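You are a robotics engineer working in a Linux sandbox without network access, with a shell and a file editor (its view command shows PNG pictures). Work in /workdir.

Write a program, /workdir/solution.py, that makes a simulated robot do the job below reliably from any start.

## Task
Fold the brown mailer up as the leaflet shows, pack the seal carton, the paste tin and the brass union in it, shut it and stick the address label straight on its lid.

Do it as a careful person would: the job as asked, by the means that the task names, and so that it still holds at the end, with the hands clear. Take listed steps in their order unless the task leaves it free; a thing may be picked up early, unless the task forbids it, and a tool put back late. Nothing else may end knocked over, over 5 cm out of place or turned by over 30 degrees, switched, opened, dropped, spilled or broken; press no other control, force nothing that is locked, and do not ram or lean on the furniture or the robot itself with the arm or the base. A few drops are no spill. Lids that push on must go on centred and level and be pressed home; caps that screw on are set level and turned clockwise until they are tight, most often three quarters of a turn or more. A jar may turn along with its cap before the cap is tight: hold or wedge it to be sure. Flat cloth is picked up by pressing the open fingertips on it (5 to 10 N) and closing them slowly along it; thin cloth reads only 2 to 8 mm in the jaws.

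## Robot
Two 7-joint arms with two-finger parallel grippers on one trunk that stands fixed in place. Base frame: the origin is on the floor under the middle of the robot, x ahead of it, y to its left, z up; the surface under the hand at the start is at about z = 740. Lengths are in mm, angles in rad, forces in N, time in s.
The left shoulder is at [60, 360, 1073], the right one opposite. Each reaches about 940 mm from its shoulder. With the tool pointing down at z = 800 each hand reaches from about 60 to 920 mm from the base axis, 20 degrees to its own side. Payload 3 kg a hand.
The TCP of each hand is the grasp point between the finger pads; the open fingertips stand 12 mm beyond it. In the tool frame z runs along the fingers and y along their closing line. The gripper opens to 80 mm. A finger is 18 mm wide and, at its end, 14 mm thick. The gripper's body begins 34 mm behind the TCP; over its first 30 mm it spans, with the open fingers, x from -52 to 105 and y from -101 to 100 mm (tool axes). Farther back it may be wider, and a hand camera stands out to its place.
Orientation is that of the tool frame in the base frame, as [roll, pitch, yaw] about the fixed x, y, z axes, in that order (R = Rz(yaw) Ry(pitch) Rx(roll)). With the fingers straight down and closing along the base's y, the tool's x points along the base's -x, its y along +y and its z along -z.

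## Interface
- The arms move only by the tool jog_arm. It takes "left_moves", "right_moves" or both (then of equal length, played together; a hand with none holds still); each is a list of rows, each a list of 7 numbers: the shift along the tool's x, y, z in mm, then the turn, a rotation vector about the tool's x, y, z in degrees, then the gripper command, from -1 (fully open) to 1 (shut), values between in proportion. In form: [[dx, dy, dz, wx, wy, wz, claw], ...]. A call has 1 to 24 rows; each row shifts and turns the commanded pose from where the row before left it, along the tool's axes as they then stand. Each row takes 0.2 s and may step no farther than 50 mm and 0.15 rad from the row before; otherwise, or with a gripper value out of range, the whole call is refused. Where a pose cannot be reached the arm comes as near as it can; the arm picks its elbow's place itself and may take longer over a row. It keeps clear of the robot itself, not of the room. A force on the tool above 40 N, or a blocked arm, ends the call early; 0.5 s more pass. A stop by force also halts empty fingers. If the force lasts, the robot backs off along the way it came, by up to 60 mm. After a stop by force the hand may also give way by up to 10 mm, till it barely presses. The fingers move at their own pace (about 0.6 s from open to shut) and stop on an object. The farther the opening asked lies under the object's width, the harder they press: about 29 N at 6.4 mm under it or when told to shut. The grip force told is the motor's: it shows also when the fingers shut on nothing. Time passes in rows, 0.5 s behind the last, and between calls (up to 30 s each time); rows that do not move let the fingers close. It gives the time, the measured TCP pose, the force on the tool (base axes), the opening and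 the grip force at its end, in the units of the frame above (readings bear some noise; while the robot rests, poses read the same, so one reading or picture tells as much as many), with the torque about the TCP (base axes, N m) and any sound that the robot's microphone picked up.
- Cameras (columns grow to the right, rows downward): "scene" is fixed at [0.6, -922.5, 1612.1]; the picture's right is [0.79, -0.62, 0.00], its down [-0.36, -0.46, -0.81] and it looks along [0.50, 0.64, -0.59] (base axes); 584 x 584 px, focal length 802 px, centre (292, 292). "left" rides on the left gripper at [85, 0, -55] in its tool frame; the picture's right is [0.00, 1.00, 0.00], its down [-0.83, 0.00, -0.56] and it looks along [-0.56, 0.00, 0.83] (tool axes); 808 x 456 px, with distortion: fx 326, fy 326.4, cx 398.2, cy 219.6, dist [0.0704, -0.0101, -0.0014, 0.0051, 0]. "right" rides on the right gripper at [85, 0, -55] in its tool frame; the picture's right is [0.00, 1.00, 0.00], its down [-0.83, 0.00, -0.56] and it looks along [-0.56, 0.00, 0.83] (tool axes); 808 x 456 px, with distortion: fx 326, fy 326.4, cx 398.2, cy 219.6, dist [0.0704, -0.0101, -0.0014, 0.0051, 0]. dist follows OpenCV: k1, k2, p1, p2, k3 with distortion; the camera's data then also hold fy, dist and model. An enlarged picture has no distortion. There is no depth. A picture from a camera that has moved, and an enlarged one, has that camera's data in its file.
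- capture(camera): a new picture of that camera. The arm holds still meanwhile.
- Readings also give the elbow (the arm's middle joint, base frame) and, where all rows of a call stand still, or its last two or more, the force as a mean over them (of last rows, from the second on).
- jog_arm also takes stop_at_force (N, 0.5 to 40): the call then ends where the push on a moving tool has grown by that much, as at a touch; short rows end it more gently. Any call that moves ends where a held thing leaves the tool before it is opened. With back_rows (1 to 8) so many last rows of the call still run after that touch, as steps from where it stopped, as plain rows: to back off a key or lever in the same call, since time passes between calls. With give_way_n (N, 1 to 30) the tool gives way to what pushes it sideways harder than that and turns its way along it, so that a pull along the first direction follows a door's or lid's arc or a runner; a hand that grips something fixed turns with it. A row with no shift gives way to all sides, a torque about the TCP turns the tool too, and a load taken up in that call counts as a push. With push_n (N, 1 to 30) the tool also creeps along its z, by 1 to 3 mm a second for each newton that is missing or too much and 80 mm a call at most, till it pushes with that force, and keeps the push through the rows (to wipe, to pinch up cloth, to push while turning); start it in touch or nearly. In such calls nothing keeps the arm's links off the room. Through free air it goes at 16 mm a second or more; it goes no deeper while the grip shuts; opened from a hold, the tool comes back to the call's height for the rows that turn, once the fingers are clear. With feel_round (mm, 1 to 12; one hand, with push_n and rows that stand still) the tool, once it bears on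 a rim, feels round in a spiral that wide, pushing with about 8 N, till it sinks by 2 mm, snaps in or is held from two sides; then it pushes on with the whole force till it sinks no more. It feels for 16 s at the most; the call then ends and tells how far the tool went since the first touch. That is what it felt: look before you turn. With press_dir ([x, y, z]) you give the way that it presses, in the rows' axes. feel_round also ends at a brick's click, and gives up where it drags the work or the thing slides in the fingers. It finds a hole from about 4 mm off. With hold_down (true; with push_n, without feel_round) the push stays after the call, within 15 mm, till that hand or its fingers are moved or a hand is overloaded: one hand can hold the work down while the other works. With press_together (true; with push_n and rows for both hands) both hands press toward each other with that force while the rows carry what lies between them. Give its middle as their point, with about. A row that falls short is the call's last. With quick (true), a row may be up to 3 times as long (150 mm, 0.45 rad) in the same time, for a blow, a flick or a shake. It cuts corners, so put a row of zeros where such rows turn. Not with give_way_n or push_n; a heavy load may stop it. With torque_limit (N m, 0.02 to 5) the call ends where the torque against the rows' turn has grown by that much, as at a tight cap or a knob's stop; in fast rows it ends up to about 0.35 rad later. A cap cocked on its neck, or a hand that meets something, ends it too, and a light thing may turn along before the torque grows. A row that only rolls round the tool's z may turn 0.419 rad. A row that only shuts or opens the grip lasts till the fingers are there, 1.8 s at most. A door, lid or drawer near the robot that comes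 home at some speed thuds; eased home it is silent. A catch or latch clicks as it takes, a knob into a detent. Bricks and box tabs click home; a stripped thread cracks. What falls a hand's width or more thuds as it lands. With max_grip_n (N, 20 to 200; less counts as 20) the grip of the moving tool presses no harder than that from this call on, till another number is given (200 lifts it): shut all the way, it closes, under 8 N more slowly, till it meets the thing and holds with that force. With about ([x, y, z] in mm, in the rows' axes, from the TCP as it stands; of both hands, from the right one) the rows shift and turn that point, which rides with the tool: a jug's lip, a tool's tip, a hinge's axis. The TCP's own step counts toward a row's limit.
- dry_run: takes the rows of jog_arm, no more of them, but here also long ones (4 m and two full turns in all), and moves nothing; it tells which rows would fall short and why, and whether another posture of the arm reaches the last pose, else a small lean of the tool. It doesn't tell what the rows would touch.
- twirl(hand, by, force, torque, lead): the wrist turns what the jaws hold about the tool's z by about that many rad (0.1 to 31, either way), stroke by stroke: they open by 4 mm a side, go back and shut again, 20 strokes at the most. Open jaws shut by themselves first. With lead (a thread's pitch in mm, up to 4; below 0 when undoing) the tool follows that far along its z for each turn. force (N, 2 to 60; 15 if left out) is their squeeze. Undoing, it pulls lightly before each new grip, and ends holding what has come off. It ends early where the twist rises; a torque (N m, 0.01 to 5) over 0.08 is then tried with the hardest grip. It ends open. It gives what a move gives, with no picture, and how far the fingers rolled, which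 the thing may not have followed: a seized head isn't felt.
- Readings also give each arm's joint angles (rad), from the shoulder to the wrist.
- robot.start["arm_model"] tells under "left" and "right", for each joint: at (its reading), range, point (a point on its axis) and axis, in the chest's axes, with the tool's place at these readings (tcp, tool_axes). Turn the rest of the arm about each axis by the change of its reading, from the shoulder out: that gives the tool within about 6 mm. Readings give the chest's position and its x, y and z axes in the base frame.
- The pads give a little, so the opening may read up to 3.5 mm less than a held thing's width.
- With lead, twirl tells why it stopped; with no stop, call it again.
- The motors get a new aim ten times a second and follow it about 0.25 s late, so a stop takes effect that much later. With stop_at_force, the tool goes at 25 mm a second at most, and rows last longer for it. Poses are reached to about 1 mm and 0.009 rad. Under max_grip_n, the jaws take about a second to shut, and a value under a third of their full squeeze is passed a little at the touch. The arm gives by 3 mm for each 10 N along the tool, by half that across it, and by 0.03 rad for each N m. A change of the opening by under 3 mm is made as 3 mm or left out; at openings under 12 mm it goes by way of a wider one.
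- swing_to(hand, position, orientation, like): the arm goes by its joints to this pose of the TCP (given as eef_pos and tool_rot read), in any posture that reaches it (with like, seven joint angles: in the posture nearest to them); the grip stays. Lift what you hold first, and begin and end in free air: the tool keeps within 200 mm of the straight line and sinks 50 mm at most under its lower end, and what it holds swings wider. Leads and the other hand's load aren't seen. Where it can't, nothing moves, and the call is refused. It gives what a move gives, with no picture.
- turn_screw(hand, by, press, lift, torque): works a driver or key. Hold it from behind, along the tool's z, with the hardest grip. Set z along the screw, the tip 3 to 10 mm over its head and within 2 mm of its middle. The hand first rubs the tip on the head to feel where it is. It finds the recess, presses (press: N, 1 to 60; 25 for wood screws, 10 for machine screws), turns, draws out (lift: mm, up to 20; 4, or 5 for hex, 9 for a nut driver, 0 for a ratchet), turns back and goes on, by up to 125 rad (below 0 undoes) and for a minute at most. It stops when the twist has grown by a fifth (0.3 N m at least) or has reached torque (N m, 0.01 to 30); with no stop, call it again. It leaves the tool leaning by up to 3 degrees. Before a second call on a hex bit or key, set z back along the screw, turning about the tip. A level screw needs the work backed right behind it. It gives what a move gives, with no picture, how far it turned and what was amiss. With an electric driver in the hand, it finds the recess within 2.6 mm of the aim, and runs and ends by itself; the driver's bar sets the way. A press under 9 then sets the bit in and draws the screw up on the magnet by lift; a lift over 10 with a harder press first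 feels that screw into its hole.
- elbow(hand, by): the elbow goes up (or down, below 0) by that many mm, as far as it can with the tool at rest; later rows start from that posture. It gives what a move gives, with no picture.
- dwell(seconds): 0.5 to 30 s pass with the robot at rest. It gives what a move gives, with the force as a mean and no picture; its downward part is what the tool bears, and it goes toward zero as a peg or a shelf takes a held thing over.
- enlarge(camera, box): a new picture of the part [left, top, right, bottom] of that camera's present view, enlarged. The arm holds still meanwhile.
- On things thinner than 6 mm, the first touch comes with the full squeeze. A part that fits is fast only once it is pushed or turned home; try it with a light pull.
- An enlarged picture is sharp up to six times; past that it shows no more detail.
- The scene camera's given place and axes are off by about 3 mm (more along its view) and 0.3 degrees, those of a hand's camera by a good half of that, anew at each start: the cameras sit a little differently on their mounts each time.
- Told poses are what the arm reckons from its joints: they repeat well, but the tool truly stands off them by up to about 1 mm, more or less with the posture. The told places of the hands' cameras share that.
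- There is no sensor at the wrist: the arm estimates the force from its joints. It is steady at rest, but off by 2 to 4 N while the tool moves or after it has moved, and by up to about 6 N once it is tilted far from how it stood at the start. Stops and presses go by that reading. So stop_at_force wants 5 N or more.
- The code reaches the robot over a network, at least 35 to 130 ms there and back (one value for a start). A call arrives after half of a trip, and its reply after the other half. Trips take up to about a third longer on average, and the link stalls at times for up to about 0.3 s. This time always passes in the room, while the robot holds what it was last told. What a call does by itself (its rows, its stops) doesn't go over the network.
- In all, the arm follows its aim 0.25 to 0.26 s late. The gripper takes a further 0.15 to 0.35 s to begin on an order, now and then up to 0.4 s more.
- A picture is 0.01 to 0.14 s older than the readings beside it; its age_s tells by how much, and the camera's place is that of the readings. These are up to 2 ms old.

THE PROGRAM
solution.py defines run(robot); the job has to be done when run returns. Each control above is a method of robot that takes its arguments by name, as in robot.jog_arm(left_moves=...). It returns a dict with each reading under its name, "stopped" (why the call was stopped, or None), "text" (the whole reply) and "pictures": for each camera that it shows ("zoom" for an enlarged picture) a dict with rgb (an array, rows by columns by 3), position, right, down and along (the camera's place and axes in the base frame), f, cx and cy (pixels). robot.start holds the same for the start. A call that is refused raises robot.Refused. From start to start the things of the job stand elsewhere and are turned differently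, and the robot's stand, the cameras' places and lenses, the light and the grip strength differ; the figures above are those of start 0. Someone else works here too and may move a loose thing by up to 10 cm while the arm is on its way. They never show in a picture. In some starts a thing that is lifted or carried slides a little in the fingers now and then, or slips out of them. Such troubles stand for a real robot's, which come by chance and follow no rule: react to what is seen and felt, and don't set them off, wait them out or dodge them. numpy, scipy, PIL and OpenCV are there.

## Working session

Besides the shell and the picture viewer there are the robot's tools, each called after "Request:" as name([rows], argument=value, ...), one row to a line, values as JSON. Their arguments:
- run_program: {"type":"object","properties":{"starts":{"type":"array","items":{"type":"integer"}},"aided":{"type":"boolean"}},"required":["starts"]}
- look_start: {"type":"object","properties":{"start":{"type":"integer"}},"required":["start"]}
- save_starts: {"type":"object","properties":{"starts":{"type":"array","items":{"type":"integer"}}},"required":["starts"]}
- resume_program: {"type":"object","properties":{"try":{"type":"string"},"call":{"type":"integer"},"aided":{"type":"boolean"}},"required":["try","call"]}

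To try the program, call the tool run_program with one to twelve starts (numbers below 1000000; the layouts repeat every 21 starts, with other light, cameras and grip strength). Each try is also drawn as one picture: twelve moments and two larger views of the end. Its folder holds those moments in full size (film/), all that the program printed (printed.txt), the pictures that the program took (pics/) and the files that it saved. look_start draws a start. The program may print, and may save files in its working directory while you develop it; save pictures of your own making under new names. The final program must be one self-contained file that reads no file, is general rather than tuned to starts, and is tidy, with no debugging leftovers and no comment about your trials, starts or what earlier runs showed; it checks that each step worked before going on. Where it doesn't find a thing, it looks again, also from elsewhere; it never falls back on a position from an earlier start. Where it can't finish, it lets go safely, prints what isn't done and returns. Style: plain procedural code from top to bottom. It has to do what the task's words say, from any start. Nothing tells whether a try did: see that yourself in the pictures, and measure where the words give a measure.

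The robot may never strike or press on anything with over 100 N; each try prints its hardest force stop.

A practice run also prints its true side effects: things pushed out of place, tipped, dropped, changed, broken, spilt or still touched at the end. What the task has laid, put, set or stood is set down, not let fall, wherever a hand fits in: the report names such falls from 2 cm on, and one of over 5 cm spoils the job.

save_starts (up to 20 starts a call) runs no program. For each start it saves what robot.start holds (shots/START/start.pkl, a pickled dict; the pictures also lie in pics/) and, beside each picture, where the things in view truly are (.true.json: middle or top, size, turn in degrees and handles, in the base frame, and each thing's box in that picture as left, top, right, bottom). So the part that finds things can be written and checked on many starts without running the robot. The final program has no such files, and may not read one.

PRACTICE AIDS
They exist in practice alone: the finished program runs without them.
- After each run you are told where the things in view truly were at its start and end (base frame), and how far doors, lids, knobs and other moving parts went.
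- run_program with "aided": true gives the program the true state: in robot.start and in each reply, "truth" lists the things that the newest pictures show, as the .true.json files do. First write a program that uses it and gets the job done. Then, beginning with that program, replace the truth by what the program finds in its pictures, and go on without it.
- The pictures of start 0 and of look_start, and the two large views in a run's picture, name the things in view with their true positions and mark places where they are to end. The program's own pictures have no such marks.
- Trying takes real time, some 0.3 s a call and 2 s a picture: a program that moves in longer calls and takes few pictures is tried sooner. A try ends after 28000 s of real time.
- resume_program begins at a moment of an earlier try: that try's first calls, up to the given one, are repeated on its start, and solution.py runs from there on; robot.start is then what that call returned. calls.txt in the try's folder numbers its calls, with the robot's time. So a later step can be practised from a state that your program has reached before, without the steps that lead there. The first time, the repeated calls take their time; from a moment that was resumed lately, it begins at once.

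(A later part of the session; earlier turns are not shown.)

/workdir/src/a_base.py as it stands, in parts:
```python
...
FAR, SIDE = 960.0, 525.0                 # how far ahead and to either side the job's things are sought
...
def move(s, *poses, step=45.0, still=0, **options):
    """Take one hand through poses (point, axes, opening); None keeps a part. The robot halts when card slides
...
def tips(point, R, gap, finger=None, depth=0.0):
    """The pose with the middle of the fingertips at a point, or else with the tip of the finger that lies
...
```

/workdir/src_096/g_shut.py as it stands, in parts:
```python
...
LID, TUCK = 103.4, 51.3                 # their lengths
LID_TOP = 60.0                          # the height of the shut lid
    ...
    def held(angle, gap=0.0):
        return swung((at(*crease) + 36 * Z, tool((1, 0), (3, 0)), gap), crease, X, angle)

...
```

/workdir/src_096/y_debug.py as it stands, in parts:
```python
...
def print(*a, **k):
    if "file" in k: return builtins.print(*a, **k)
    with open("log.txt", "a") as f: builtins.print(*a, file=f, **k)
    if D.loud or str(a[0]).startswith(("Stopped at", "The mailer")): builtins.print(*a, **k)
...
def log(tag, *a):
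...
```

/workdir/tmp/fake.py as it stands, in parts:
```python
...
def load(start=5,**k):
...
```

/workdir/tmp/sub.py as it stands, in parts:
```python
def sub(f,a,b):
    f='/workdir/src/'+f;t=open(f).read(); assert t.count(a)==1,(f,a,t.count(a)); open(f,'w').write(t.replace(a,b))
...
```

```bash
cd /workdir; cat src/g_shut.py
```

```text
# ---------------------------------------------------------------- shutting

LID_CREASE = np.array([55.5, 59.8])     # y and z, with the back wall standing
LID, TUCK = 103.4, 51.3                 # their lengths
LID_TOP = 60.0                          # the height of the shut lid


def take_side_wall(s):
    grip = tips((s * 90, -24, 34), tool((0, -1), (0, -22)), 40)
    aside(-s)
    aside(s, grip[1], 40)
    move(s, (at(s * 200, -60, 110),), drawn_back(grip, 55))
    move(s, grip, step=12)
    bite(s, 5, 15)
    move(s, (grip[0] - 2 * Z,), step=1.5)


def leave_side_wall(s):
    jaws(s, 40)
    back_off(s, 55)
    move(s, (at(s * 200, -60, 110),))
    aside(s)


def fold_wing(s):
    def pushing(angle):
        x, off = around(82, 38, angle)
        give = np.interp(angle, [0, 60, 90, 150], [0, -4, 0, 6])
        R = tool((0, -1), (s * 26, np.interp(angle, [25, 65], [0, -17])))
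        return tips((s * x, LID_CREASE[0] - off + give, LID_CREASE[1] + 50), R, OPEN, (-s, 0), THICK / 2)

    fetch_mailer()
    take_side_wall(-s)
    aside(s, pushing(0)[1], OPEN)
    move(s, (pushing(-25)[0] + s * 50 * S.axes[:, 0],), pushing(-25))
    move(s, *[pushing(a) for a in range(-10, 81, 10)], step=8)
    report("wing 80")
    move(s, *[pushing(a) for a in range(90, 161, 10)], step=8)
    wait(8)
    report("wing")
    move(s, *[pushing(a) for a in range(150, 59, -15)], step=10)
    aside(s)
    leave_side_wall(-s)
    report("wing rest")


def backstop(s, off=0.0, x=60):
    """A fingertip behind the back wall, which keeps the mailer from sliding away."""
    return tips((s * x, HALF + 9 + off, 48), tool((0, -1), (s * 28, 25)), 60, (-s, 0), THICK / 2)


def set_backstop(s):
    aside(s, backstop(s)[1], 60)
    move(s, (backstop(s, 25)[0] + S.axes @ [s * 90, 0, 20],), backstop(s, 15))
    move(s, backstop(s), step=5)


def leave_backstop(s):
    move(s, backstop(s, 15), (backstop(s, 25)[0] + S.axes @ [s * 90, 0, 20],))
    aside(s)


def on_tuck(lid, tuck, along, off=1.5):
    """The y and z of a point of the tuck flap, or off its outer face, with the lid and the flap at these angles."""
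    return LID_CREASE + LID * unit(90 + lid) + along * unit(90 + lid + tuck) + off * unit(lid + tuck)


def fold_tuck():
    """Take the tuck flap by its faces and roll it forward."""
    lid = max(S.folds["lid"], 0)
    crease, present = (28, *on_tuck(lid, 0, 0, 0)), lid + S.folds["tuck"]

    def held(angle, gap=0.0):
        return swung((at(*crease) + 36 * Z, tool((1, 0), (3, 0)), gap), crease, X, angle)

    aside(1, tool((1, 0)), 60)
    set_backstop(-1)
    move(1, (at(200, 45, 260),), drawn_back(held(0, 60), 60), drawn_back(held(present, 60), 45))
    move(1, held(present, 60), step=12)
    bite(1, *CARD)
    with suppress(Stopped):
        move(1, *[held(a) for a in np.arange(present, lid + 88, 4)])
    wait(6)
    report("tuck")
    move(1, *[held(lid + a) for a in range(72, 47, -8)])
    jaws(1, 30)
    back_off(1, 45)
    move(1, (S.aim[1][0] + 50 * Z,), (at(200, 25, 250), tool((1, 0))))
    leave_backstop(-1)
    report("tuck rest")


def guiding(lid, tuck, off=1.5, back=None):
    """The pose in which the near fingertip, on the tuck flap, holds the lid and the flap at these angles."""
    y, z = on_tuck(lid, tuck, 25, off)
    z += THICK * max(0, np.tan(np.radians(90 - min(lid + tuck, 90))))
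    lean = np.interp(lid + tuck, [90, 160], [32, 12]), back or np.interp(lid + tuck, [110, 170], [0, -27])
    return tips((-37, y, z + 3), tool((1, 0), lean), 44, (0, -1))


def tuck_in():
    """Lead the tuck flap in behind the front wall with the near finger, till the far one takes over the lid. A
    millimetre changes the flap's angle by degrees, so what the arm gives under the load is made up for."""
    def on_lid(y, z):
        return tips((-37, y, z), tool((1, 0), (12, -17)), 62, (0, 1))

    fetch_mailer()
    present = np.array([S.folds["lid"], S.folds["tuck"]])
    way = np.maximum(present, [(12, 0), (25, 53), (36, 62), (43, 75), (47, 90), (49, 103), (51, 113), (56, 117),
                               (63, 116), (69, 111), (73, 107)])
    above = guiding(*present, 15)
    travel(1, (at(200, 25, 250), *above[1:]))
    set_backstop(-1)
    move(1, (above[0] + S.axes @ [40, 0, 30],), above)
    move(1, guiding(*present), *[guiding(*angles) for angles in way[:3]], step=4)
    move(-1, backstop(-1, 4, 55), backstop(-1, 0, 47), step=6)
    report("36")
    for point, R, _ in [guiding(*angles) for angles in way[3:]] + [guiding(*way[-1], back=-17)]:
        give = np.clip(S.aim[1][0] - measured(1)[0], -4, 4)
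        move(1, (point + give, R), step=4)
        report("step")
    move(1, on_lid(-6, 76), step=3)
    report("taken over")
    with suppress(Stopped):
        move(1, on_lid(-8, 67), step=4, stop_at_force=12)
    report("down")
    wait(5)
    back_off(1, 60)
    report("free")
    leave_backstop(-1)


def press_lid():
    """Press the lid home at its front edge. From above it looks shut well before it is, so its height is felt."""
    for newtons in (12, 18, 24):
        above, low = [tips((0, -38, z), tool((1, 0), (12, 0)), NARROW) for z in (115, 68)]
        aside(-1)
        travel(1, (above[0] + 40 * Z, *above[1:]))
        move(1, above)
        with suppress(Stopped):
            move(1, low, step=5, stop_at_force=newtons)
        report("lid low")
        press(1, newtons)
        wait(10)
        point, R = measured(1)
        report("lid pressed")
        back_off(1, 60)
        log("lid height", point[2] + TIP * R[2, 2] - S.table)
        if point[2] + TIP * R[2, 2] < S.table + LID_TOP + 4:
            inspect(dict(lid=90, tuck=90))
            if S.folds["lid"] > 82:
                return
    raise Failed("the lid did not go home")
```

```bash
cd /workdir; cat > tmp/scan.py <<'E'
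import pickle,glob,numpy as np,os,re
for r in sorted(glob.glob('/workdir/runs/0[6-9]*')):
    fs=sorted(glob.glob(r+'/v*.pkl'))
    if len(fs)<9 or not os.path.exists(r+'/log.txt'): continue
    marks=[(int(m[2]),m[1]) for m in re.finditer(r'== (\S+): call \d+ t=(\d+)',open(r+'/log.txt').read())]
    last={};out=[]
    for f in fs:
        s,d=pickle.load(open(f,'rb'))
        for t in d.get('truth',[]) or []:
            n=t['name']
            if n in ('seal carton','paste tin','brass union','brown mailer','label feeder','leaflet','brown mailer back wall'):
                c=np.array(t['centre'][:2])
                if n in last and 22<np.linalg.norm(c-last[n][0])<(115 if 'mailer' not in n else 200) and 'wall' not in n:
                    st=[m for tt,m in marks if tt<=d['time']]
                    st=st[-1] if st else '-'
                    if not(n=='brown mailer' and st=='park_goods'): out.append('%s@%s t%.0f-%.0f %s>%s'%(n.split()[1],st,last[n][1],d['time'],last[n][0].astype(int),c.astype(int)))
                last[n]=(c,d['time'])
    print(os.path.basename(r),len(fs),'; '.join(out))
E
python3 tmp/scan.py | awk 'NF>2' | cut -c1-420
```

```text
078_start0 59 mailer@fold_walls t367-396 [488 154]>[560 151]
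078_start12 49 carton@survey t24-37 [495 158]>[459 250]; mailer@fold_walls t517-549 [488 153]>[561 151]
078_start13 43 tin@survey t24-36 [509 318]>[531 232]; carton@park_goods t72-91 [810 275]>[831 364]; mailer@fold_walls t485-515 [489 154]>[561 151]
078_start17 35 union@survey t38-52 [673 473]>[724 485]; carton@park_goods t52-70 [753 340]>[830 365]; mailer@fold_walls t316-344 [524 154]>[561 148]
078_start7 38 union@survey t24-39 [673 457]>[724 486]; carton@park_goods t39-58 [867 460]>[830 486]; mailer@front t373-400 [554 157]>[601 159]; mailer@front t405-432 [601 159]>[649 168]; mailer@front t437-465 [649 168]>[694 182]; mailer@front t469-499 [694 182]>[742 206]
080_start0 48 carton@survey t22-32 [514 244]>[492 329]; mailer@fold_walls t369-400 [486 151]>[562 149]
080_start12 80 mailer@fold_walls t549-579 [481 152]>[561 150]; mailer@wing-1 t1422-1467 [573 153]>[595 162]; tin@wing-1 t1422-1467 [581 119]>[605 130]; union@wing-1 t1422-1467 [545 136]>[567 143]; mailer@wing-1 t1474-1502 [595 162]>[564 175]; carton@wing-1 t1474-1502 [591 195]>[563 209]; tin@wing-1 t1474-1502 [605 130]>[572 140]; union@wing-1 t1474-1502 [567 143]>[536 151]
080_start13 43 tin@survey t24-36 [509 318]>[497 398]; carton@park_goods t73-92 [810 275]>[831 365]; mailer@fold_walls t485-516 [489 205]>[560 200]
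080_start17 57 tin@survey t12-21 [834 309]>[887 313]; union@survey t38-54 [673 473]>[725 485]; carton@park_goods t54-72 [753 340]>[830 364]; mailer@fold_walls t290-318 [539 154]>[561 148]
080_start7 54 union@survey t24-40 [673 457]>[725 486]; carton@park_goods t40-59 [867 460]>[830 485]; mailer@fold_walls t282-311 [527 157]>[560 151]; tin@close_sides t760-770 [779 384]>[836 350]
083_start1 69 tin@survey t21-37 [818 235]>[884 224]; carton@park_goods t56-75 [830 342]>[830 365]; mailer@front t408-438 [480 150]>[538 144]; mailer@front t442-470 [538 144]>[505 149]; mailer@fold_walls t536-568 [497 155]>[559 151]
083_start13 79 carton@park_goods t55-76 [810 275]>[830 365]; mailer@fold_walls t566-600 [494 205]>[566 200]; carton@close_sides t1246-1272 [830 365]>[754 413]; carton@close_sides t1282-1306 [754 413]>[680 454]
083_start2 63 mailer@fold_walls t462-493 [494 151]>[560 150]
083_start3 37 tin@survey t23-39 [854 174]>[854 266]; tin@survey t59-73 [854 266]>[830 366]; carton@park_goods t73-93 [654 337]>[725 366]; mailer@fold_walls t332-362 [500 157]>[561 152]
083_start4 56 mailer@fold_walls t311-341 [500 149]>[561 151]
083_start6 62 tin@survey t23-40 [542 326]>[593 367]; mailer@fold_walls t371-402 [481 152]>[561 150]; tin@close_sides t864-888 [725 485]>[666 406]
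087_start10 57 tin@survey t38-54 [814 349]>[848 426]; tin@park_goods t56-75 [848 426]>[830 365]; mailer@fold_walls t332-362 [487 143]>[561 151]
087_start11 54 tin@park_goods t51-70 [858 345]>[830 365]; mailer@fold_walls t281-310 [487 159]>[561 150]
087_start3 56 carton@park_goods t58-77 [654 337]>[725 366]; mailer@fold_walls t322-353 [493 154]>[560 152]
087_start5 57 tin@park_goods t54-75 [662 410]>[725 364]; mailer@fold_walls t274-304 [494 149]>[560 150]
087_start8 58 mailer@fold_walls t374-405 [497 154]>[561 151]
087_start9 62 mailer@fold_walls t410-441 [485 151]>[561 149]
089_start1020 27 carton@survey t14-23 [495 158]>[517 106]
091_start1020 13 tin@survey t52-70 [661 274]>[686 386]; tin@survey t73-88 [686 386]>[724 484]
091_start1026 15 tin@survey t98-116 [855  90]>[788 112]
092_start37 18 union@survey t35-50 [623 350]>[725 364]; carton@survey t50-62 [735 274]>[664 268]; tin@survey t116-136 [917 229]>[818 242]
092_start38 11 union@survey t38-52 [673 473]>[724 485]
092_start39 15 tin@survey t111-131 [885  86]>[788 118]
094_start51 12 union@survey t23-38 [829 189]>[768 185]; carton@survey t57-81 [726 366]>[725 392]
094_start58 11 union@survey t38-54 [623 350]>[725 364]
095_start11 12 union@- t737-759 [562 171]>[536 137]; tin@- t791-814 [577 149]>[575 121]
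096_start2023 57 union@survey t22-38 [673 456]>[725 486]; carton@park_goods t38-57 [867 460]>[831 485]; mailer@front t236-265 [557 150]>[535 151]; mailer@fold_walls t332-363 [527 157]>[561 150]
096_start2028 82 mailer@front t480-509 [482 148]>[505 159]; mailer@fold_walls t576-608 [493 167]>[560 151]
096_start2029 66 tin@survey t13-22 [509 318]>[590 328]; carton@survey t39-64 [810 275]>[828 364]; mailer@fold_walls t485-515 [487 209]>[559 201]
096_start2031 58 mailer@fold_walls t368-398 [492 140]>[559 150]
096_start2033 60 union@survey t39-54 [673 473]>[726 485]; tin@park_goods t69-88 [834 309]>[832 364]; mailer@fold_walls t348-377 [525 153]>[560 150]
096_start2034 63 mailer@fold_walls t358-389 [492 154]>[568 150]; carton@close_sides t918-939 [726 485]>[665 430]
```

```bash
cd /workdir; ls; wc -l src/*.py; cat final.sh; cat src/h_label.py
```

```text
build.sh
dev
exp.sh
final.sh
go.sh
pics
res.sh
runs
shots
solution.py
src
src_054
src_059
src_077
src_087
src_096
start0
tmp
  250 src/a_base.py
  174 src/b_see.py
  178 src/c_find.py
  285 src/d_goods.py
   75 src/e_square.py
  302 src/f_fold.py
  155 src/g_shut.py
  150 src/h_label.py
   84 src/x_main.py
   70 src/y_debug.py
    3 src/z_run.py
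 1726 total
#!/bin/sh
# builds the stripped solution.py
python3 - <<'P'
import glob,re,ast
t=''.join(open(f).read() for f in sorted(glob.glob('/workdir/src/[a-x]_*.py')))
t=''.join(l for l in t.splitlines(True) if not re.match(r'\s*(report|show|log|debug_stop|checkpoint|dev_look)\(',l))
ast.parse(t); assert not re.search(r'\bD\.|\b(report|show|debug_stop|checkpoint|dev_look)\(',t)
open('/workdir/solution.py','w').write(t); print(len(t.splitlines()),'lines; longest',max(map(len,t.splitlines())))
P
python3 -m pyflakes solution.py 2>&1 | head


# ---------------------------------------------------------------- the label

SLANT = 38.0                            # how far the fingers point down while they hold the label
DROOP = 3.5                             # how much farther the label hangs down from them
BEYOND = 25.0                           # how far the middle of the held label should lie beyond the fingertips
PEELING = (1.3, 1.2, -1.3, 2.5, 2.4, 1.4, -3.5)     # the arm's postures for so slanted a hand: at the feeder,
LAYING = (1.7, 1.0, -0.9, 1.9, -0.6, 0.2, 0.3)      # with the wrist turned over, and at the mailer


def label_hold(point, along, gap):
    """The right hand's pose with its fingertips at a point, pointing along a heading and closing from above."""
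    R = spin(np.cross([*unit(along), 0], Z), 90 - SLANT) @ upright(unit(along - 90))
    return point - TIP * R[:, 2], R, gap


def seek_label():
    """Measure the label on its feeder from close by; if it is not there, look for it from farther off."""
    back, height = 30, 190
    for farther in (60, 140, 0, 100):
        spot = S.label[:2]
        pose = np.array([*(spot - back * unit(S.label[2])), S.table + height]), upright((-1, 0)), OPEN
        rise(1, 190)
        travel(1, pose)
        swing(1, pose)
        found = find_label([look(1)])
        if found and height == 190 and np.linalg.norm(S.label[:2] - spot) < 25:
            return
        back, height = (30, 190) if found else (farther, 300)
    raise Failed("the label was not seen on its feeder")


def peel_label():
    along = S.label[2]
    ahead = np.append(unit(along), 0)
    end = np.append(S.label[:2], S.table + 81) - 21 * ahead
    above = label_hold(end - 50 * ahead + 110 * Z, along, 34)
    swing(1, above, PEELING)
    move(1, above, label_hold(end - 35 * ahead, along, 34))
    move(1, label_hold(end, along, 34), step=10)
    move(1, (None, None, 0), still=5)
    show("grip")
    move(1, *[label_hold(end + 11 * k * Z + 0.6 * k * k * ahead, along, 0) for k in (1, 2, 3, 4)], step=3)
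    move(1, (S.aim[1][0] + 30 * Z,), step=8)
    rise(1, 210)
    show("free")


def over_lid(y, z, gap=0, lie=(0, BEYOND, 0)):
    """The pose that holds the label over the lid, whichever way it lies in the fingers."""
    p, R, _ = label_hold(at(0, y, LID_TOP + z), heading(S.axes[:, 1]), gap)
    Q = R @ spin(Y, -lie[2])
    return p + (TIP + BEYOND) * R[:, 2] - Q @ [lie[0], 0, TIP + lie[1]], Q, gap


def label_lie():
    """How the label lies in the fingers, seen face on against the lid: across them, beyond their tips, and turned."""
    def held(across, beyond, turn):
        sheet = block((-27, 27), (0,), (-37, 37)) @ spin(Y, turn).T + [across, 0, beyond]
        return [(sheet @ spin(X, -DROOP).T + TIP * Z) @ R.T + p]

    aside(-1, tool((0, 1)), OPEN)
    swing(1, over_lid(15, 170), LAYING)
    move(1, over_lid(15, 170), over_lid(15, 90), step=25)
    move(1, over_lid(15, 58), step=10)
    p, R = measured(1)
    for x, y in ((-60, 110), (-130, 90)):
        rise(-1, 260)
        travel(-1, tips((x, y, 260), tool((0, 1)), OPEN))
        view = look(-1)
        lie = fit(lambda *lie: score([view], "paper", held(*lie)), [(0, BEYOND, 0)], (4, 4, 5))
        log("lie", lie, match([view], "paper", held(*lie)), R.T @ (D.truth["address label"]["centre"] - p) - TIP * Z, D.truth["address label"]["yaw"] - heading(S.axes[:, 0]))
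        if match([view], "paper", held(*lie)) > 0.4 and np.all(np.abs(lie - (0, BEYOND, 0)) < (20, 15, 25)):
            return lie
    raise Stopped("the label is not in the fingers")


def lay_label(lie):
    """Lay the label down from its far end, pin it there with the left hand and draw the right one out."""
    def held(*way):
        return [over_lid(*point, lie=lie) for point in way]

    pin = tips((-8, 22, LID_TOP + 12), tool((-1, 0), (-35, 12)), 70, (0, -1), THICK / 2)
    move(-1, (at(-290, 60, 260),))
    aside(-1, pin[1], 70)
    move(1, *held((-11, 46)), step=10)
    with suppress(Stopped):
        move(1, *held((-11, 39), (-16, 32), (-21, 22), (-24, 13)), step=2)
    show("low")
    move(-1, drawn_back(pin, 70), drawn_back(pin, 15))
    move(-1, (pin[0] - 9 * Z,), step=3)
    move(-1, (pin[0] - 12 * Z,), step=1)
    show("pinned")
    move(1, *held((-24, 13, 8)), still=3)
    move(1, *held((-33, 15, 10), (-52, 15, 12)), step=2)
    show("back")
    move(1, *held((-75, 35, 12)), step=10)
    move(-1, (pin[0] + 10 * Z,), step=5)
    back_off(-1, 70)
    aside(-1)
    move(1, *held((-75, 150, 12)))
    swing(1, (at(200, 25, 250), tool((1, 0))))
    show("off")


def label_on_lid():
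    """Measure where the label lies on the lid and how far it is turned there."""
    def stuck(x, y, turn):
        return placed([block((-27, 27), (-37, 37), (LID_TOP,))], *at(x, y, 0)[:2], heading(S.axes[:, 0]) + turn)

    views = inspect(dict(lid=90))
    S.stuck = fit(lambda *lie: score(views, "paper", stuck(*lie)), [(x, 0, 0) for x in range(-40, 41, 20)], (5, 5, 5))
    log("on lid", S.stuck, match(views, "paper", stuck(*S.stuck)), S.axes.T @ (D.truth["address label"]["centre"] - S.origin), D.truth["address label"]["yaw"] - D.truth["brown mailer"]["yaw"])
    return match(views, "paper", stuck(*S.stuck)) > 0.5


def smooth_label():
    """Press the label on all over."""
    def over(y, gap, z):
        return tips((S.stuck[0], S.stuck[1] + y, LID_TOP + z), tool((0, -1)), gap)

    aside(-1)
    travel(1, over(28, NARROW, 60))
    for gap, row in ((NARROW, (28, 10, -9, -27)), (26, (-27, -9, 10, 28))):
        for y in row:
            move(1, over(y, gap, 10), step=15)
            move(1, over(y, gap, 3), step=4)
            press(1, 8)
            back_off(1, 10)
    show("smooth")
    aside(1)
    if not label_on_lid() or np.any(np.abs(S.stuck) > (20, 14, 6)):
        raise Failed("the label does not lie straight on the middle of the lid")


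def stick_label():
    for _ in range(3):
        try:
            seek_label()
            peel_label()
            if not any(find_mailer([look_from_side(-1, height)], dict(lid=90)) for height in (250, 340)):
                raise Failed("the mailer was lost from sight")
            checkpoint("peeled")
            lay_label(label_lie())
        except Stopped:
            free_hands()
        if label_on_lid():
            return
    raise Failed("the label could not be brought onto the lid")
```

```bash
cd /workdir; cat src/a_base.py src/x_main.py; cat tmp/sub.py
```

```text
import re
from contextlib import suppress
from types import SimpleNamespace

import cv2
import numpy as np
from scipy.ndimage import binary_fill_holes
from scipy.optimize import minimize
from scipy.spatial.transform import Rotation as Rot

# Sides are +1 (right) and -1 (left). The mailer's frame has its origin on the table under the middle of
# the bottom panel, x along the long side to the right, y toward the lid and z up.
HAND = {1: "right", -1: "left"}
TIP, THICK, WIDE = 12.3, 14.3, 18.0     # fingertip beyond the TCP, its thickness and its width
NARROW, OPEN = 6.0, 78.0                # jaw openings for pushing with both fingers or with one
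HALF = 53.5                             # middle of the bottom to the front and back creases
X, Y, Z = np.eye(3)
SHOULDER = np.array([60.0, 360.0])      # of the left arm, which handles the goods
FAR, SIDE = 960.0, 525.0                 # how far ahead and to either side the job's things are sought
WORK = (560.0, 150.0)                   # where both hands reach the mailer well
FEEDER = ((-1, 104), (-58, 58), (0, 74))        # its extent, from the middle of the label on it
EASY = (0.3, 0.1, 0.0, 2.3, 0.0, 0.9, -1.3)     # joint angles far from every stop, with the fingers down
SIZE = {"seal carton": (60, 40), "paste tin": (49, 49), "brass union": (46, 20)}

S = SimpleNamespace(robot=None, read={}, aim={}, gap={}, mover=1, clicks=0, mount={s: np.zeros(3) for s in HAND},
                    table=740.0, edge=520.0, work=np.array(WORK), origin=None, axes=None, folds={}, goods={},
                    packed=set(), label=None, stuck=None)


class Failed(Exception):
    """A step could not be brought to its end."""


class Stopped(Failed):
    """A move ended early."""


def spin(axis, degrees):
    axis = np.asarray(axis, float)
    return Rot.from_rotvec(np.radians(degrees) * axis / np.linalg.norm(axis)).as_matrix()


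def unit(degrees):
    return np.array([np.cos(np.radians(degrees)), np.sin(np.radians(degrees))])


def heading(v):
    return float(np.degrees(np.arctan2(v[1], v[0])))


def wrap(degrees, period=360.0):
    return (degrees + period / 2) % period - period / 2


# ---------------------------------------------------------------- moving the arms

def note(reply):
    S.read.update({k: v for k, v in reply.items() if k != "pictures"})
    S.clicks += sum(line.count("click") for line in reply.get("text", "").splitlines() if line.startswith("heard"))
    return reply


def measured(s):
    h = HAND[s]
    return np.array(S.read[h + "_eef_pos"], float), Rot.from_euler("xyz", S.read[h + "_tool_rot"]).as_matrix()


def force(s):
    return np.array(S.read[HAND[s] + "_wrist_force"], float)


def opening(s):
    return S.read[HAND[s] + "_opening"]


def claw(gap):
    return float(np.clip(1 - gap / 40, -1, 1))


def meets_feeder(p, R, gap):
    """Whether a hand in this pose would reach into the feeder, which stands fast on the table."""
    if S.label is None:
        return False
    hand = [(x, y, z) for x in (-20, 20) for y in np.linspace(-102, 102, 7) for z in (-34, -105)]
    hand += [(x, y, -46) for x in (-53, 77, 111) for y in (-15, 15)] + [(0, k * (gap / 2 + THICK), TIP) for k in (1, -1)]
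    points = (hand @ R.T + p - [*S.label[:2], S.table]) @ spin(Z, S.label[2])
    return np.all((points > np.min(FEEDER, 1) - 5) & (points < np.max(FEEDER, 1) + 5), axis=1).any()


def move(s, *poses, step=45.0, still=0, **options):
    """Take one hand through poses (point, axes, opening); None keeps a part. The robot halts when card slides
    out from between the fingers; unless they were shut on it, that is no harm and the move goes on."""
    (p, R), gap, way = S.aim[s], S.gap[s], []
    gripping, S.mover = gap == 0, s
    for pose in poses:
        q, Q, gap = [old if new is None else new for new, old in zip((*pose, None, None), (p, R, gap))]
        w = Rot.from_matrix(R.T @ Q).as_rotvec()
        n = max(1, int(np.ceil(max(np.linalg.norm(q - p) / step, np.linalg.norm(w) / 0.14))))
        way += [(p + (q - p) * k / n, R @ Rot.from_rotvec(w * k / n).as_matrix(), gap) for k in range(1, n + 1)]
        p, R = q, Q
    way += [(p, R, gap)] * still
    if any(meets_feeder(*pose) for pose in way) and not meets_feeder(*S.aim[s], S.gap[s]):
        raise Stopped("the feeder is in the %s hand's way" % HAND[s])
    while way:
        part = way[:24]
        rows = [[*(A.T @ (b - a)).tolist(), *Rot.from_matrix(A.T @ B).as_rotvec(degrees=True).tolist(), claw(gap)]
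                for (a, A, *_), (b, B, gap) in zip([S.aim[s]] + part, part)]
        reply = note(S.robot.jog_arm(**{HAND[s] + "_moves": rows}, **options))
        S.aim[s], S.gap[s] = part[-1][:2], part[-1][2]
        if reply["stopped"] or "out of reach" in reply["text"]:
            debug_stop(s, reply, p)
            for side in (HAND if reply["stopped"] else [s]):
                S.aim[side] = measured(side)
            halt = re.search(r"row (\d+).*left the tool", reply["stopped"] or "")
            if halt and not gripping:
                return move(s, *way[int(halt[1]) - 1:], step=step + 3, **options)
            if halt:
                S.gap[s] = max(opening(s), 1.0)
            raise Stopped(reply["stopped"] or "the %s hand did not reach its pose" % HAND[s])
        way = way[24:]


def jaws(s, gap):
    return move(s, (None, None, gap), still=3)


def bite(s, thinnest, thickest):
    """Shut the jaws, and make sure by their opening that they hold what they should."""
    move(s, (None, None, 0), still=5)
    log("bite", opening(s))
    if not thinnest <= opening(s) <= thickest:
        raise Stopped("the %s hand missed its grip" % HAND[s])


def wait(seconds):
    note(S.robot.dwell(seconds=seconds))


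def press(s, newtons, hold=False):
    """Creep along the fingers till they push with this force; with hold the push stays on."""
    for last in (False, False, True):
        try:
            return move(s, still=6, push_n=newtons, **({"hold_down": True} if hold else {}))
        except Stopped:
            if last:
                raise


def back_off(s, distance=40.0):
    """Draw the hand back along its fingers, and take its aim from where it then stands."""
    p, R = S.aim[s]
    move(s, (p - distance * R[:, 2],), step=20, still=1)
    S.aim[s] = measured(s)


def upright(camera):
    """Fingers straight down, with the hand's camera toward this direction of the base frame."""
    x = np.array([camera[0], camera[1], 0.0]) / np.hypot(camera[0], camera[1])
    return np.column_stack([x, np.cross(-Z, x), -Z])


def tilt_of(R):
    axis = np.cross(-Z, R[:, 2])
    return axis / max(np.linalg.norm(axis), 1e-9) * np.arccos(np.clip(-R[2, 2], -1, 1))


def travel(s, pose):
    """Go straight to a pose in free air. The wrist turns by way of the outward side, clear of its stop."""
    (p, R), (q, Q) = S.aim[s], pose[:2]
    tilts = [tilt_of(A) for A in (R, Q)]
    middles = [53 + s * heading(point[:2] - SHOULDER * (1, -s)) for point in (p, q)]
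    turns = [m + wrap(s * (heading(Rot.from_rotvec(-t).apply(A[:, 0])) - 180) - m)
             for m, t, A in zip(middles, tilts, (R, Q))]
    n = int(abs(turns[1] - turns[0]) // 30) + 1
    way = [(p + (q - p) * u, Rot.from_rotvec(tilts[0] + (tilts[1] - tilts[0]) * u).as_matrix()
            @ upright(unit(180 + s * (turns[0] + (turns[1] - turns[0]) * u))), *pose[2:])
           for u in np.arange(1, n + 1) / n]
    return move(s, *way)


def swing(s, pose, like=EASY):
    """Go by the joints to a pose in free air, in the posture nearest to a given one; this unwinds the arm."""
    with suppress(S.robot.Refused):
        note(S.robot.swing_to(hand=HAND[s], position=pose[0].tolist(), like=list(like),
                              orientation=Rot.from_matrix(pose[1]).as_euler("xyz").tolist()))
        S.aim[s] = measured(s)


# ---------------------------------------------------------------- poses in the mailer's frame

def place_mailer(x, y, yaw):
    S.origin, S.axes = np.array([x, y, S.table]), spin(Z, yaw)


def at(x, y, z):
    return S.origin + S.axes @ [x, y, z]


def tool(camera, lean=(0, 0)):
    """Tool axes with the camera toward one direction and the hand leaning toward another by so many degrees."""
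    R = upright(S.axes @ [*camera, 0])
    if np.hypot(*lean) > 0:
        R = spin(np.cross(Z, S.axes @ [*lean, 0]), np.hypot(*lean)) @ R
    return R


def tips(point, R, gap, finger=None, depth=0.0):
    """The pose with the middle of the fingertips at a point, or else with the tip of the finger that lies
    toward a given direction there, at some depth behind its pad."""
    p = at(*point) - TIP * R[:, 2]
    if finger is not None:
        p = p - R[:, 1] * np.sign(R[:, 1] @ S.axes @ [*finger, 0]) * (gap / 2 + depth)
    return p, R, gap


def swung(pose, pivot, axis, degrees):
    """A pose turned about an axis of the mailer's frame."""
    T, c = spin(S.axes @ axis, degrees), at(*pivot)
    return (c + T @ (pose[0] - c), T @ pose[1], *pose[2:])


def drawn_back(pose, distance):
    return (pose[0] - distance * pose[1][:, 2], *pose[1:])


def rise(s, height):
    """Bring a hand straight up, if it is lower than this over the table."""
    move(s, (np.append(S.aim[s][0][:2], max(S.aim[s][0][2], S.table + height)),))


def aside(s, R=None, gap=None):
    """Bring a hand to its waiting place beside the mailer and turn it there. A wrist that has flipped over
    while the hand leant toward the shoulder is unwound on the way."""
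    place = np.array([S.origin[0], -s * (max(-s * S.origin[1], -s * S.work[1]) + 290), S.table + 130])
    rise(s, 130)
    if abs(S.read[HAND[s] + "_joint angles"][4]) > 1.6:
        move(s, (place,), (place + [0, -s * 40, 100],))
        swing(s, (S.aim[s][0], upright((0, -s))))
    travel(s, (place, S.aim[s][1] if R is None else R, gap))


def free_hands():
    """After a move that ended early: draw that hand back while the other still holds the card, then the other."""
    for s in 2 * [S.mover, -S.mover]:
        if S.aim[s][0][2] < S.table + 110:
            with suppress(Stopped):
                jaws(s, max(S.gap[s], 40))
                back_off(s, 70)
        with suppress(Stopped):
            aside(s)


# ---------------------------------------------------------------- the job

def fold(action, expected, least):
    """Repeat an action till some creases are seen to stand at least so far folded."""
    for _ in range(3):
        try:
            action()
        except Stopped:
            free_hands()
        inspect(expected)
        if all(S.folds[name] >= least[name] for name in least):
            return
    raise Failed("it did not stay folded: " + ", ".join(least))


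def fold_walls():
    fold(lambda: (square_blank(), fold_front()), dict(bottom=0, front=68, back=22, lid=0), dict(front=55))
    checkpoint("front")
    fold(fold_back, dict(bottom=0, front=68, back=86, lid=0), dict(back=72))
    checkpoint("back")


def fold_in_ears():
    for s in (-1, 1):
        ears = [HAND[s] + " front ear", HAND[s] + " back ear"]
        fold(lambda: fold_ears(s), dict(dict.fromkeys(ears, 94), front=68, back=75, lid=0), dict.fromkeys(ears, 70))
        checkpoint("ears%d" % s)


def close_sides():
    for s in (1, -1):
        panels, clicks = [HAND[s] + part for part in (" outer", " top", " inner")], S.clicks
        for _ in range(2):
            fold(lambda: fold_side(s), dict(dict.fromkeys(panels, 90), front=90, back=90, lid=0),
                 dict(zip(panels, (82, 45, 45))))
            if S.clicks >= clicks + 2:
                break
        checkpoint("side%d" % s)


def shut_mailer():
    for s in (-1, 1):
        fold(lambda: fold_wing(s), {HAND[s] + " wing": 96, "lid": 2, "tuck": 0}, {HAND[s] + " wing": 80})
        checkpoint("wing%d" % s)
    fold(fold_tuck, dict(lid=2, tuck=48), dict(tuck=33))
    checkpoint("tuck")
    fold(tuck_in, dict(lid=82, tuck=95), dict(lid=68, tuck=80))
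    checkpoint("tucked")


STEPS = (("finding the things", survey), ("setting the goods aside", park_goods),
         ("folding up the front and back walls", fold_walls), ("folding in the ears", fold_in_ears),
         ("locking the side walls", close_sides), ("packing the goods", pack),
         ("tucking in the lid", shut_mailer), ("pressing the lid home", press_lid),
         ("sticking on the label", stick_label), ("smoothing the label", smooth_label))


def work(steps):
    """Take the steps in their order. One that is cut short by a stopped move is begun once more."""
    for k, (name, step) in enumerate(steps):
        try:
            try:
                step()
            except Stopped:
                free_hands()
                step()
            checkpoint(step.__name__)
        except (Failed, S.robot.Refused) as trouble:
            with suppress(Stopped, S.robot.Refused):
                free_hands()
            print("Stopped at %s: %s. Not done: %s." % (name, trouble, ", ".join(name for name, _ in steps[k:])))
            return
    print("The mailer is folded, packed, shut and labelled.")


def run(robot):
    S.robot = robot
    note(robot.start)
    for s in HAND:
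        S.aim[s], S.gap[s] = measured(s), opening(s)
    place_mailer(*WORK, -90)
    work(STEPS)
def sub(f,a,b):
    f='/workdir/src/'+f;t=open(f).read(); assert t.count(a)==1,(f,a,t.count(a)); open(f,'w').write(t.replace(a,b))
def func(f,name,text):
    "replace a top-level def"
    import re
    f='/workdir/src/'+f;t=open(f).read();m=re.search(r'^def %s\(.*?(?=\n\n\n|\n*\Z)'%name,t,re.S|re.M);assert m,name
    open(f,'w').write(t[:m.start()]+text.strip('\n')+t[m.end():] if text.strip() else t[:m.start()]+t[m.end():].lstrip('\n'))
```

```bash
cd /workdir; cat src/g_shut.py
```

```text
# ---------------------------------------------------------------- shutting

LID_CREASE = np.array([55.5, 59.8])     # y and z, with the back wall standing
LID, TUCK = 103.4, 51.3                 # their lengths
LID_TOP = 60.0                          # the height of the shut lid


def take_side_wall(s):
    grip = tips((s * 90, -24, 34), tool((0, -1), (0, -22)), 40)
    aside(-s)
    aside(s, grip[1], 40)
    move(s, (at(s * 200, -60, 110),), drawn_back(grip, 55))
    move(s, grip, step=12)
    bite(s, 5, 15)
    move(s, (grip[0] - 2 * Z,), step=1.5)


def leave_side_wall(s):
    jaws(s, 40)
    back_off(s, 55)
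    move(s, (at(s * 200, -60, 110),))
    aside(s)


def fold_wing(s):
    def pushing(angle):
        x, off = around(82, 38, angle)
        give = np.interp(angle, [0, 60, 90, 150], [0, -4, 0, 6])
        R = tool((0, -1), (s * 26, np.interp(angle, [25, 65], [0, -17])))
        return tips((s * x, LID_CREASE[0] - off + give, LID_CREASE[1] + 50), R, OPEN, (-s, 0), THICK / 2)

    fetch_mailer()
    take_side_wall(-s)
    aside(s, pushing(0)[1], OPEN)
    move(s, (pushing(-25)[0] + s * 50 * S.axes[:, 0],), pushing(-25))
    move(s, *[pushing(a) for a in range(-10, 81, 10)], step=8)
    report("wing 80")
    move(s, *[pushing(a) for a in range(90, 161, 10)], step=8)
    wait(8)
    report("wing")
    move(s, *[pushing(a) for a in range(150, 59, -15)], step=10)
    aside(s)
    leave_side_wall(-s)
    report("wing rest")


def backstop(s, off=0.0, x=60):
    """A fingertip behind the back wall, which keeps the mailer from sliding away."""
    return tips((s * x, HALF + 9 + off, 48), tool((0, -1), (s * 28, 25)), 60, (-s, 0), THICK / 2)


def set_backstop(s):
    aside(s, backstop(s)[1], 60)
    move(s, (backstop(s, 25)[0] + S.axes @ [s * 90, 0, 20],), backstop(s, 15))
    move(s, backstop(s), step=5)


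def leave_backstop(s):
    move(s, backstop(s, 15), (backstop(s, 25)[0] + S.axes @ [s * 90, 0, 20],))
    aside(s)


def on_tuck(lid, tuck, along, off=1.5):
    """The y and z of a point of the tuck flap, or off its outer face, with the lid and the flap at these angles."""
    return LID_CREASE + LID * unit(90 + lid) + along * unit(90 + lid + tuck) + off * unit(lid + tuck)


def fold_tuck():
    """Take the tuck flap by its faces and roll it forward."""
    lid = max(S.folds["lid"], 0)
    crease, present = (28, *on_tuck(lid, 0, 0, 0)), lid + S.folds["tuck"]

    def held(angle, gap=0.0):
        return swung((at(*crease) + 36 * Z, tool((1, 0), (3, 0)), gap), crease, X, angle)

    aside(1, tool((1, 0)), 60)
    set_backstop(-1)
    move(1, (at(200, 45, 260),), drawn_back(held(0, 60), 60), drawn_back(held(present, 60), 45))
    move(1, held(present, 60), step=12)
    bite(1, *CARD)
    with suppress(Stopped):
        move(1, *[held(a) for a in np.arange(present, lid + 88, 4)])
    wait(6)
    report("tuck")
    move(1, *[held(lid + a) for a in range(72, 47, -8)])
    jaws(1, 30)
    back_off(1, 45)
    move(1, (S.aim[1][0] + 50 * Z,), (at(200, 25, 250), tool((1, 0))))
    leave_backstop(-1)
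    report("tuck rest")


def guiding(lid, tuck, off=1.5, back=None):
    """The pose in which the near fingertip, on the tuck flap, holds the lid and the flap at these angles."""
    y, z = on_tuck(lid, tuck, 25, off)
    z += THICK * max(0, np.tan(np.radians(90 - min(lid + tuck, 90))))
    lean = np.interp(lid + tuck, [90, 160], [32, 12]), back or np.interp(lid + tuck, [110, 170], [0, -27])
    return tips((-37, y, z + 3), tool((1, 0), lean), 44, (0, -1))


def tuck_in():
    """Lead the tuck flap in behind the front wall with the near finger, till the far one takes over the lid. A
    millimetre changes the flap's angle by degrees, so what the arm gives under the load is made up for."""
    def on_lid(y, z):
        return tips((-37, y, z), tool((1, 0), (12, -17)), 62, (0, 1))

    fetch_mailer()
    present = np.array([S.folds["lid"], S.folds["tuck"]])
    way = np.maximum(present, [(12, 0), (25, 53), (36, 62), (43, 75), (47, 90), (49, 103), (51, 113), (56, 117),
                               (63, 116), (69, 111), (73, 107)])
    above = guiding(*present, 15)
    travel(1, (at(200, 25, 250), *above[1:]))
    set_backstop(-1)
    move(1, (above[0] + S.axes @ [40, 0, 30],), above)
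    move(1, guiding(*present), *[guiding(*angles) for angles in way[:3]], step=4)
    move(-1, backstop(-1, 4, 55), backstop(-1, 0, 47), step=6)
    report("36")
    for point, R, _ in [guiding(*angles) for angles in way[3:]] + [guiding(*way[-1], back=-17)]:
        give = np.clip(S.aim[1][0] - measured(1)[0], -4, 4)
        move(1, (point + give, R), step=4)
        report("step")
    move(1, on_lid(-6, 76), step=3)
    report("taken over")
    with suppress(Stopped):
        move(1, on_lid(-8, 67), step=4, stop_at_force=12)
    report("down")
    wait(5)
    back_off(1, 60)
    report("free")
    leave_backstop(-1)


def press_lid():
    """Press the lid home at its front edge. From above it looks shut well before it is, so its height is felt."""
    for newtons in (12, 18, 24):
        above, low = [tips((0, -38, z), tool((1, 0), (12, 0)), NARROW) for z in (115, 68)]
        aside(-1)
        travel(1, (above[0] + 40 * Z, *above[1:]))
        move(1, above)
        with suppress(Stopped):
            move(1, low, step=5, stop_at_force=newtons)
        report("lid low")
        press(1, newtons)
        wait(10)
        point, R = measured(1)
        report("lid pressed")
        back_off(1, 60)
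        log("lid height", point[2] + TIP * R[2, 2] - S.table)
        if point[2] + TIP * R[2, 2] < S.table + LID_TOP + 4:
            inspect(dict(lid=90, tuck=90))
            if S.folds["lid"] > 82:
                return
    raise Failed("the lid did not go home")
```

```bash
cd /workdir/tmp; python3 - <<'E'
from sub import *
sub('h_label.py','pin = tips((-8, 22, LID_TOP + 12)','pin = tips((-8, 25, LID_TOP + 12)')
sub('h_label.py','move(1, *held((-11, 46)), step=10)','move(1, *held((-8, 46)), step=10)')
sub('h_label.py','held((-11, 39), (-16, 32), (-21, 22), (-24, 13))','held((-8, 39), (-13, 32), (-18, 22), (-21, 13))')
sub('h_label.py','held((-24, 13, 8))','held((-21, 13, 8))')
sub('h_label.py','held((-33, 15, 10), (-52, 15, 12))','held((-30, 15, 10), (-49, 15, 12))')
sub('h_label.py','held((-75, 35, 12))','held((-72, 35, 12))')
sub('h_label.py','held((-75, 150, 12))','held((-72, 150, 12))')
sub('g_shut.py','LID, TUCK = 103.4, 51.3                 # their lengths','LID = 103.4                             # from there to the crease of the tuck flap')
sub('a_base.py','FAR, SIDE = 960.0, 525.0                 # how','FAR, SIDE = 960.0, 525.0                # how')
E
cd /workdir; ./final.sh; python3 - <<'E'
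import ast,re,collections
t=open('solution.py').read(); tr=ast.parse(t)
loads=collections.Counter(n.id for n in ast.walk(tr) if isinstance(n,ast.Name) and isinstance(n.ctx,ast.Load))
top=[]
for n in tr.body:
    if isinstance(n,(ast.FunctionDef,ast.ClassDef)): top.append(n.name)
    elif isinstance(n,ast.Assign):
        top+= [m.id for x in n.targets for m in ast.walk(x) if isinstance(m,ast.Name)]
    elif isinstance(n,(ast.Import,ast.ImportFrom)): top+=[a.asname or a.name for a in n.names]
print('unused top',[x for x in top if not loads[x]]); print('dups',[k for k,v in collections.Counter(top).items() if v>1])
import builtins
for f in [n for n in tr.body if isinstance(n,ast.FunctionDef)]:
    st={n.id for n in ast.walk(f) if isinstance(n,ast.Name) and isinstance(n.ctx,ast.Store)}|{a.arg for n in ast.walk(f) if isinstance(n,ast.arguments) for a in n.args+n.kwonlyargs+[x for x in (n.vararg,n.kwarg) if x]}|{n.name for n in ast.walk(f) if isinstance(n,ast.FunctionDef) and n is not f}|{n.name for n in ast.walk(f) if isinstance(n,ast.ExceptHandler) and n.name}
    ld={n.id for n in ast.walk(f) if isinstance(n,ast.Name) and isinstance(n.ctx,ast.Load)}
    u=st-ld-{'_'}; und=ld-st-set(top)-set(dir(builtins))
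    if u or und: print(f.name,'unused',u,'undefined',und)
print([ (i+1,len(l)) for i,l in enumerate(t.splitlines()) if len(l)>122])
print(collections.Counter(re.findall(r'\bS\.(\w+)',t)))
E
```

```text
1584 lines; longest 125
python3.13: No module named pyflakes
unused top ['force', 'run']
dups []
[(328, 125)]
Counter({'aim': 36, 'axes': 27, 'goods': 27, 'folds': 20, 'table': 18, 'label': 10, 'origin': 10, 'robot': 8, 'read': 7, 'gap': 7, 'clicks': 6, 'edge': 6, 'work': 5, 'stuck': 5, 'packed': 4, 'mover': 3, 'mount': 2})
```

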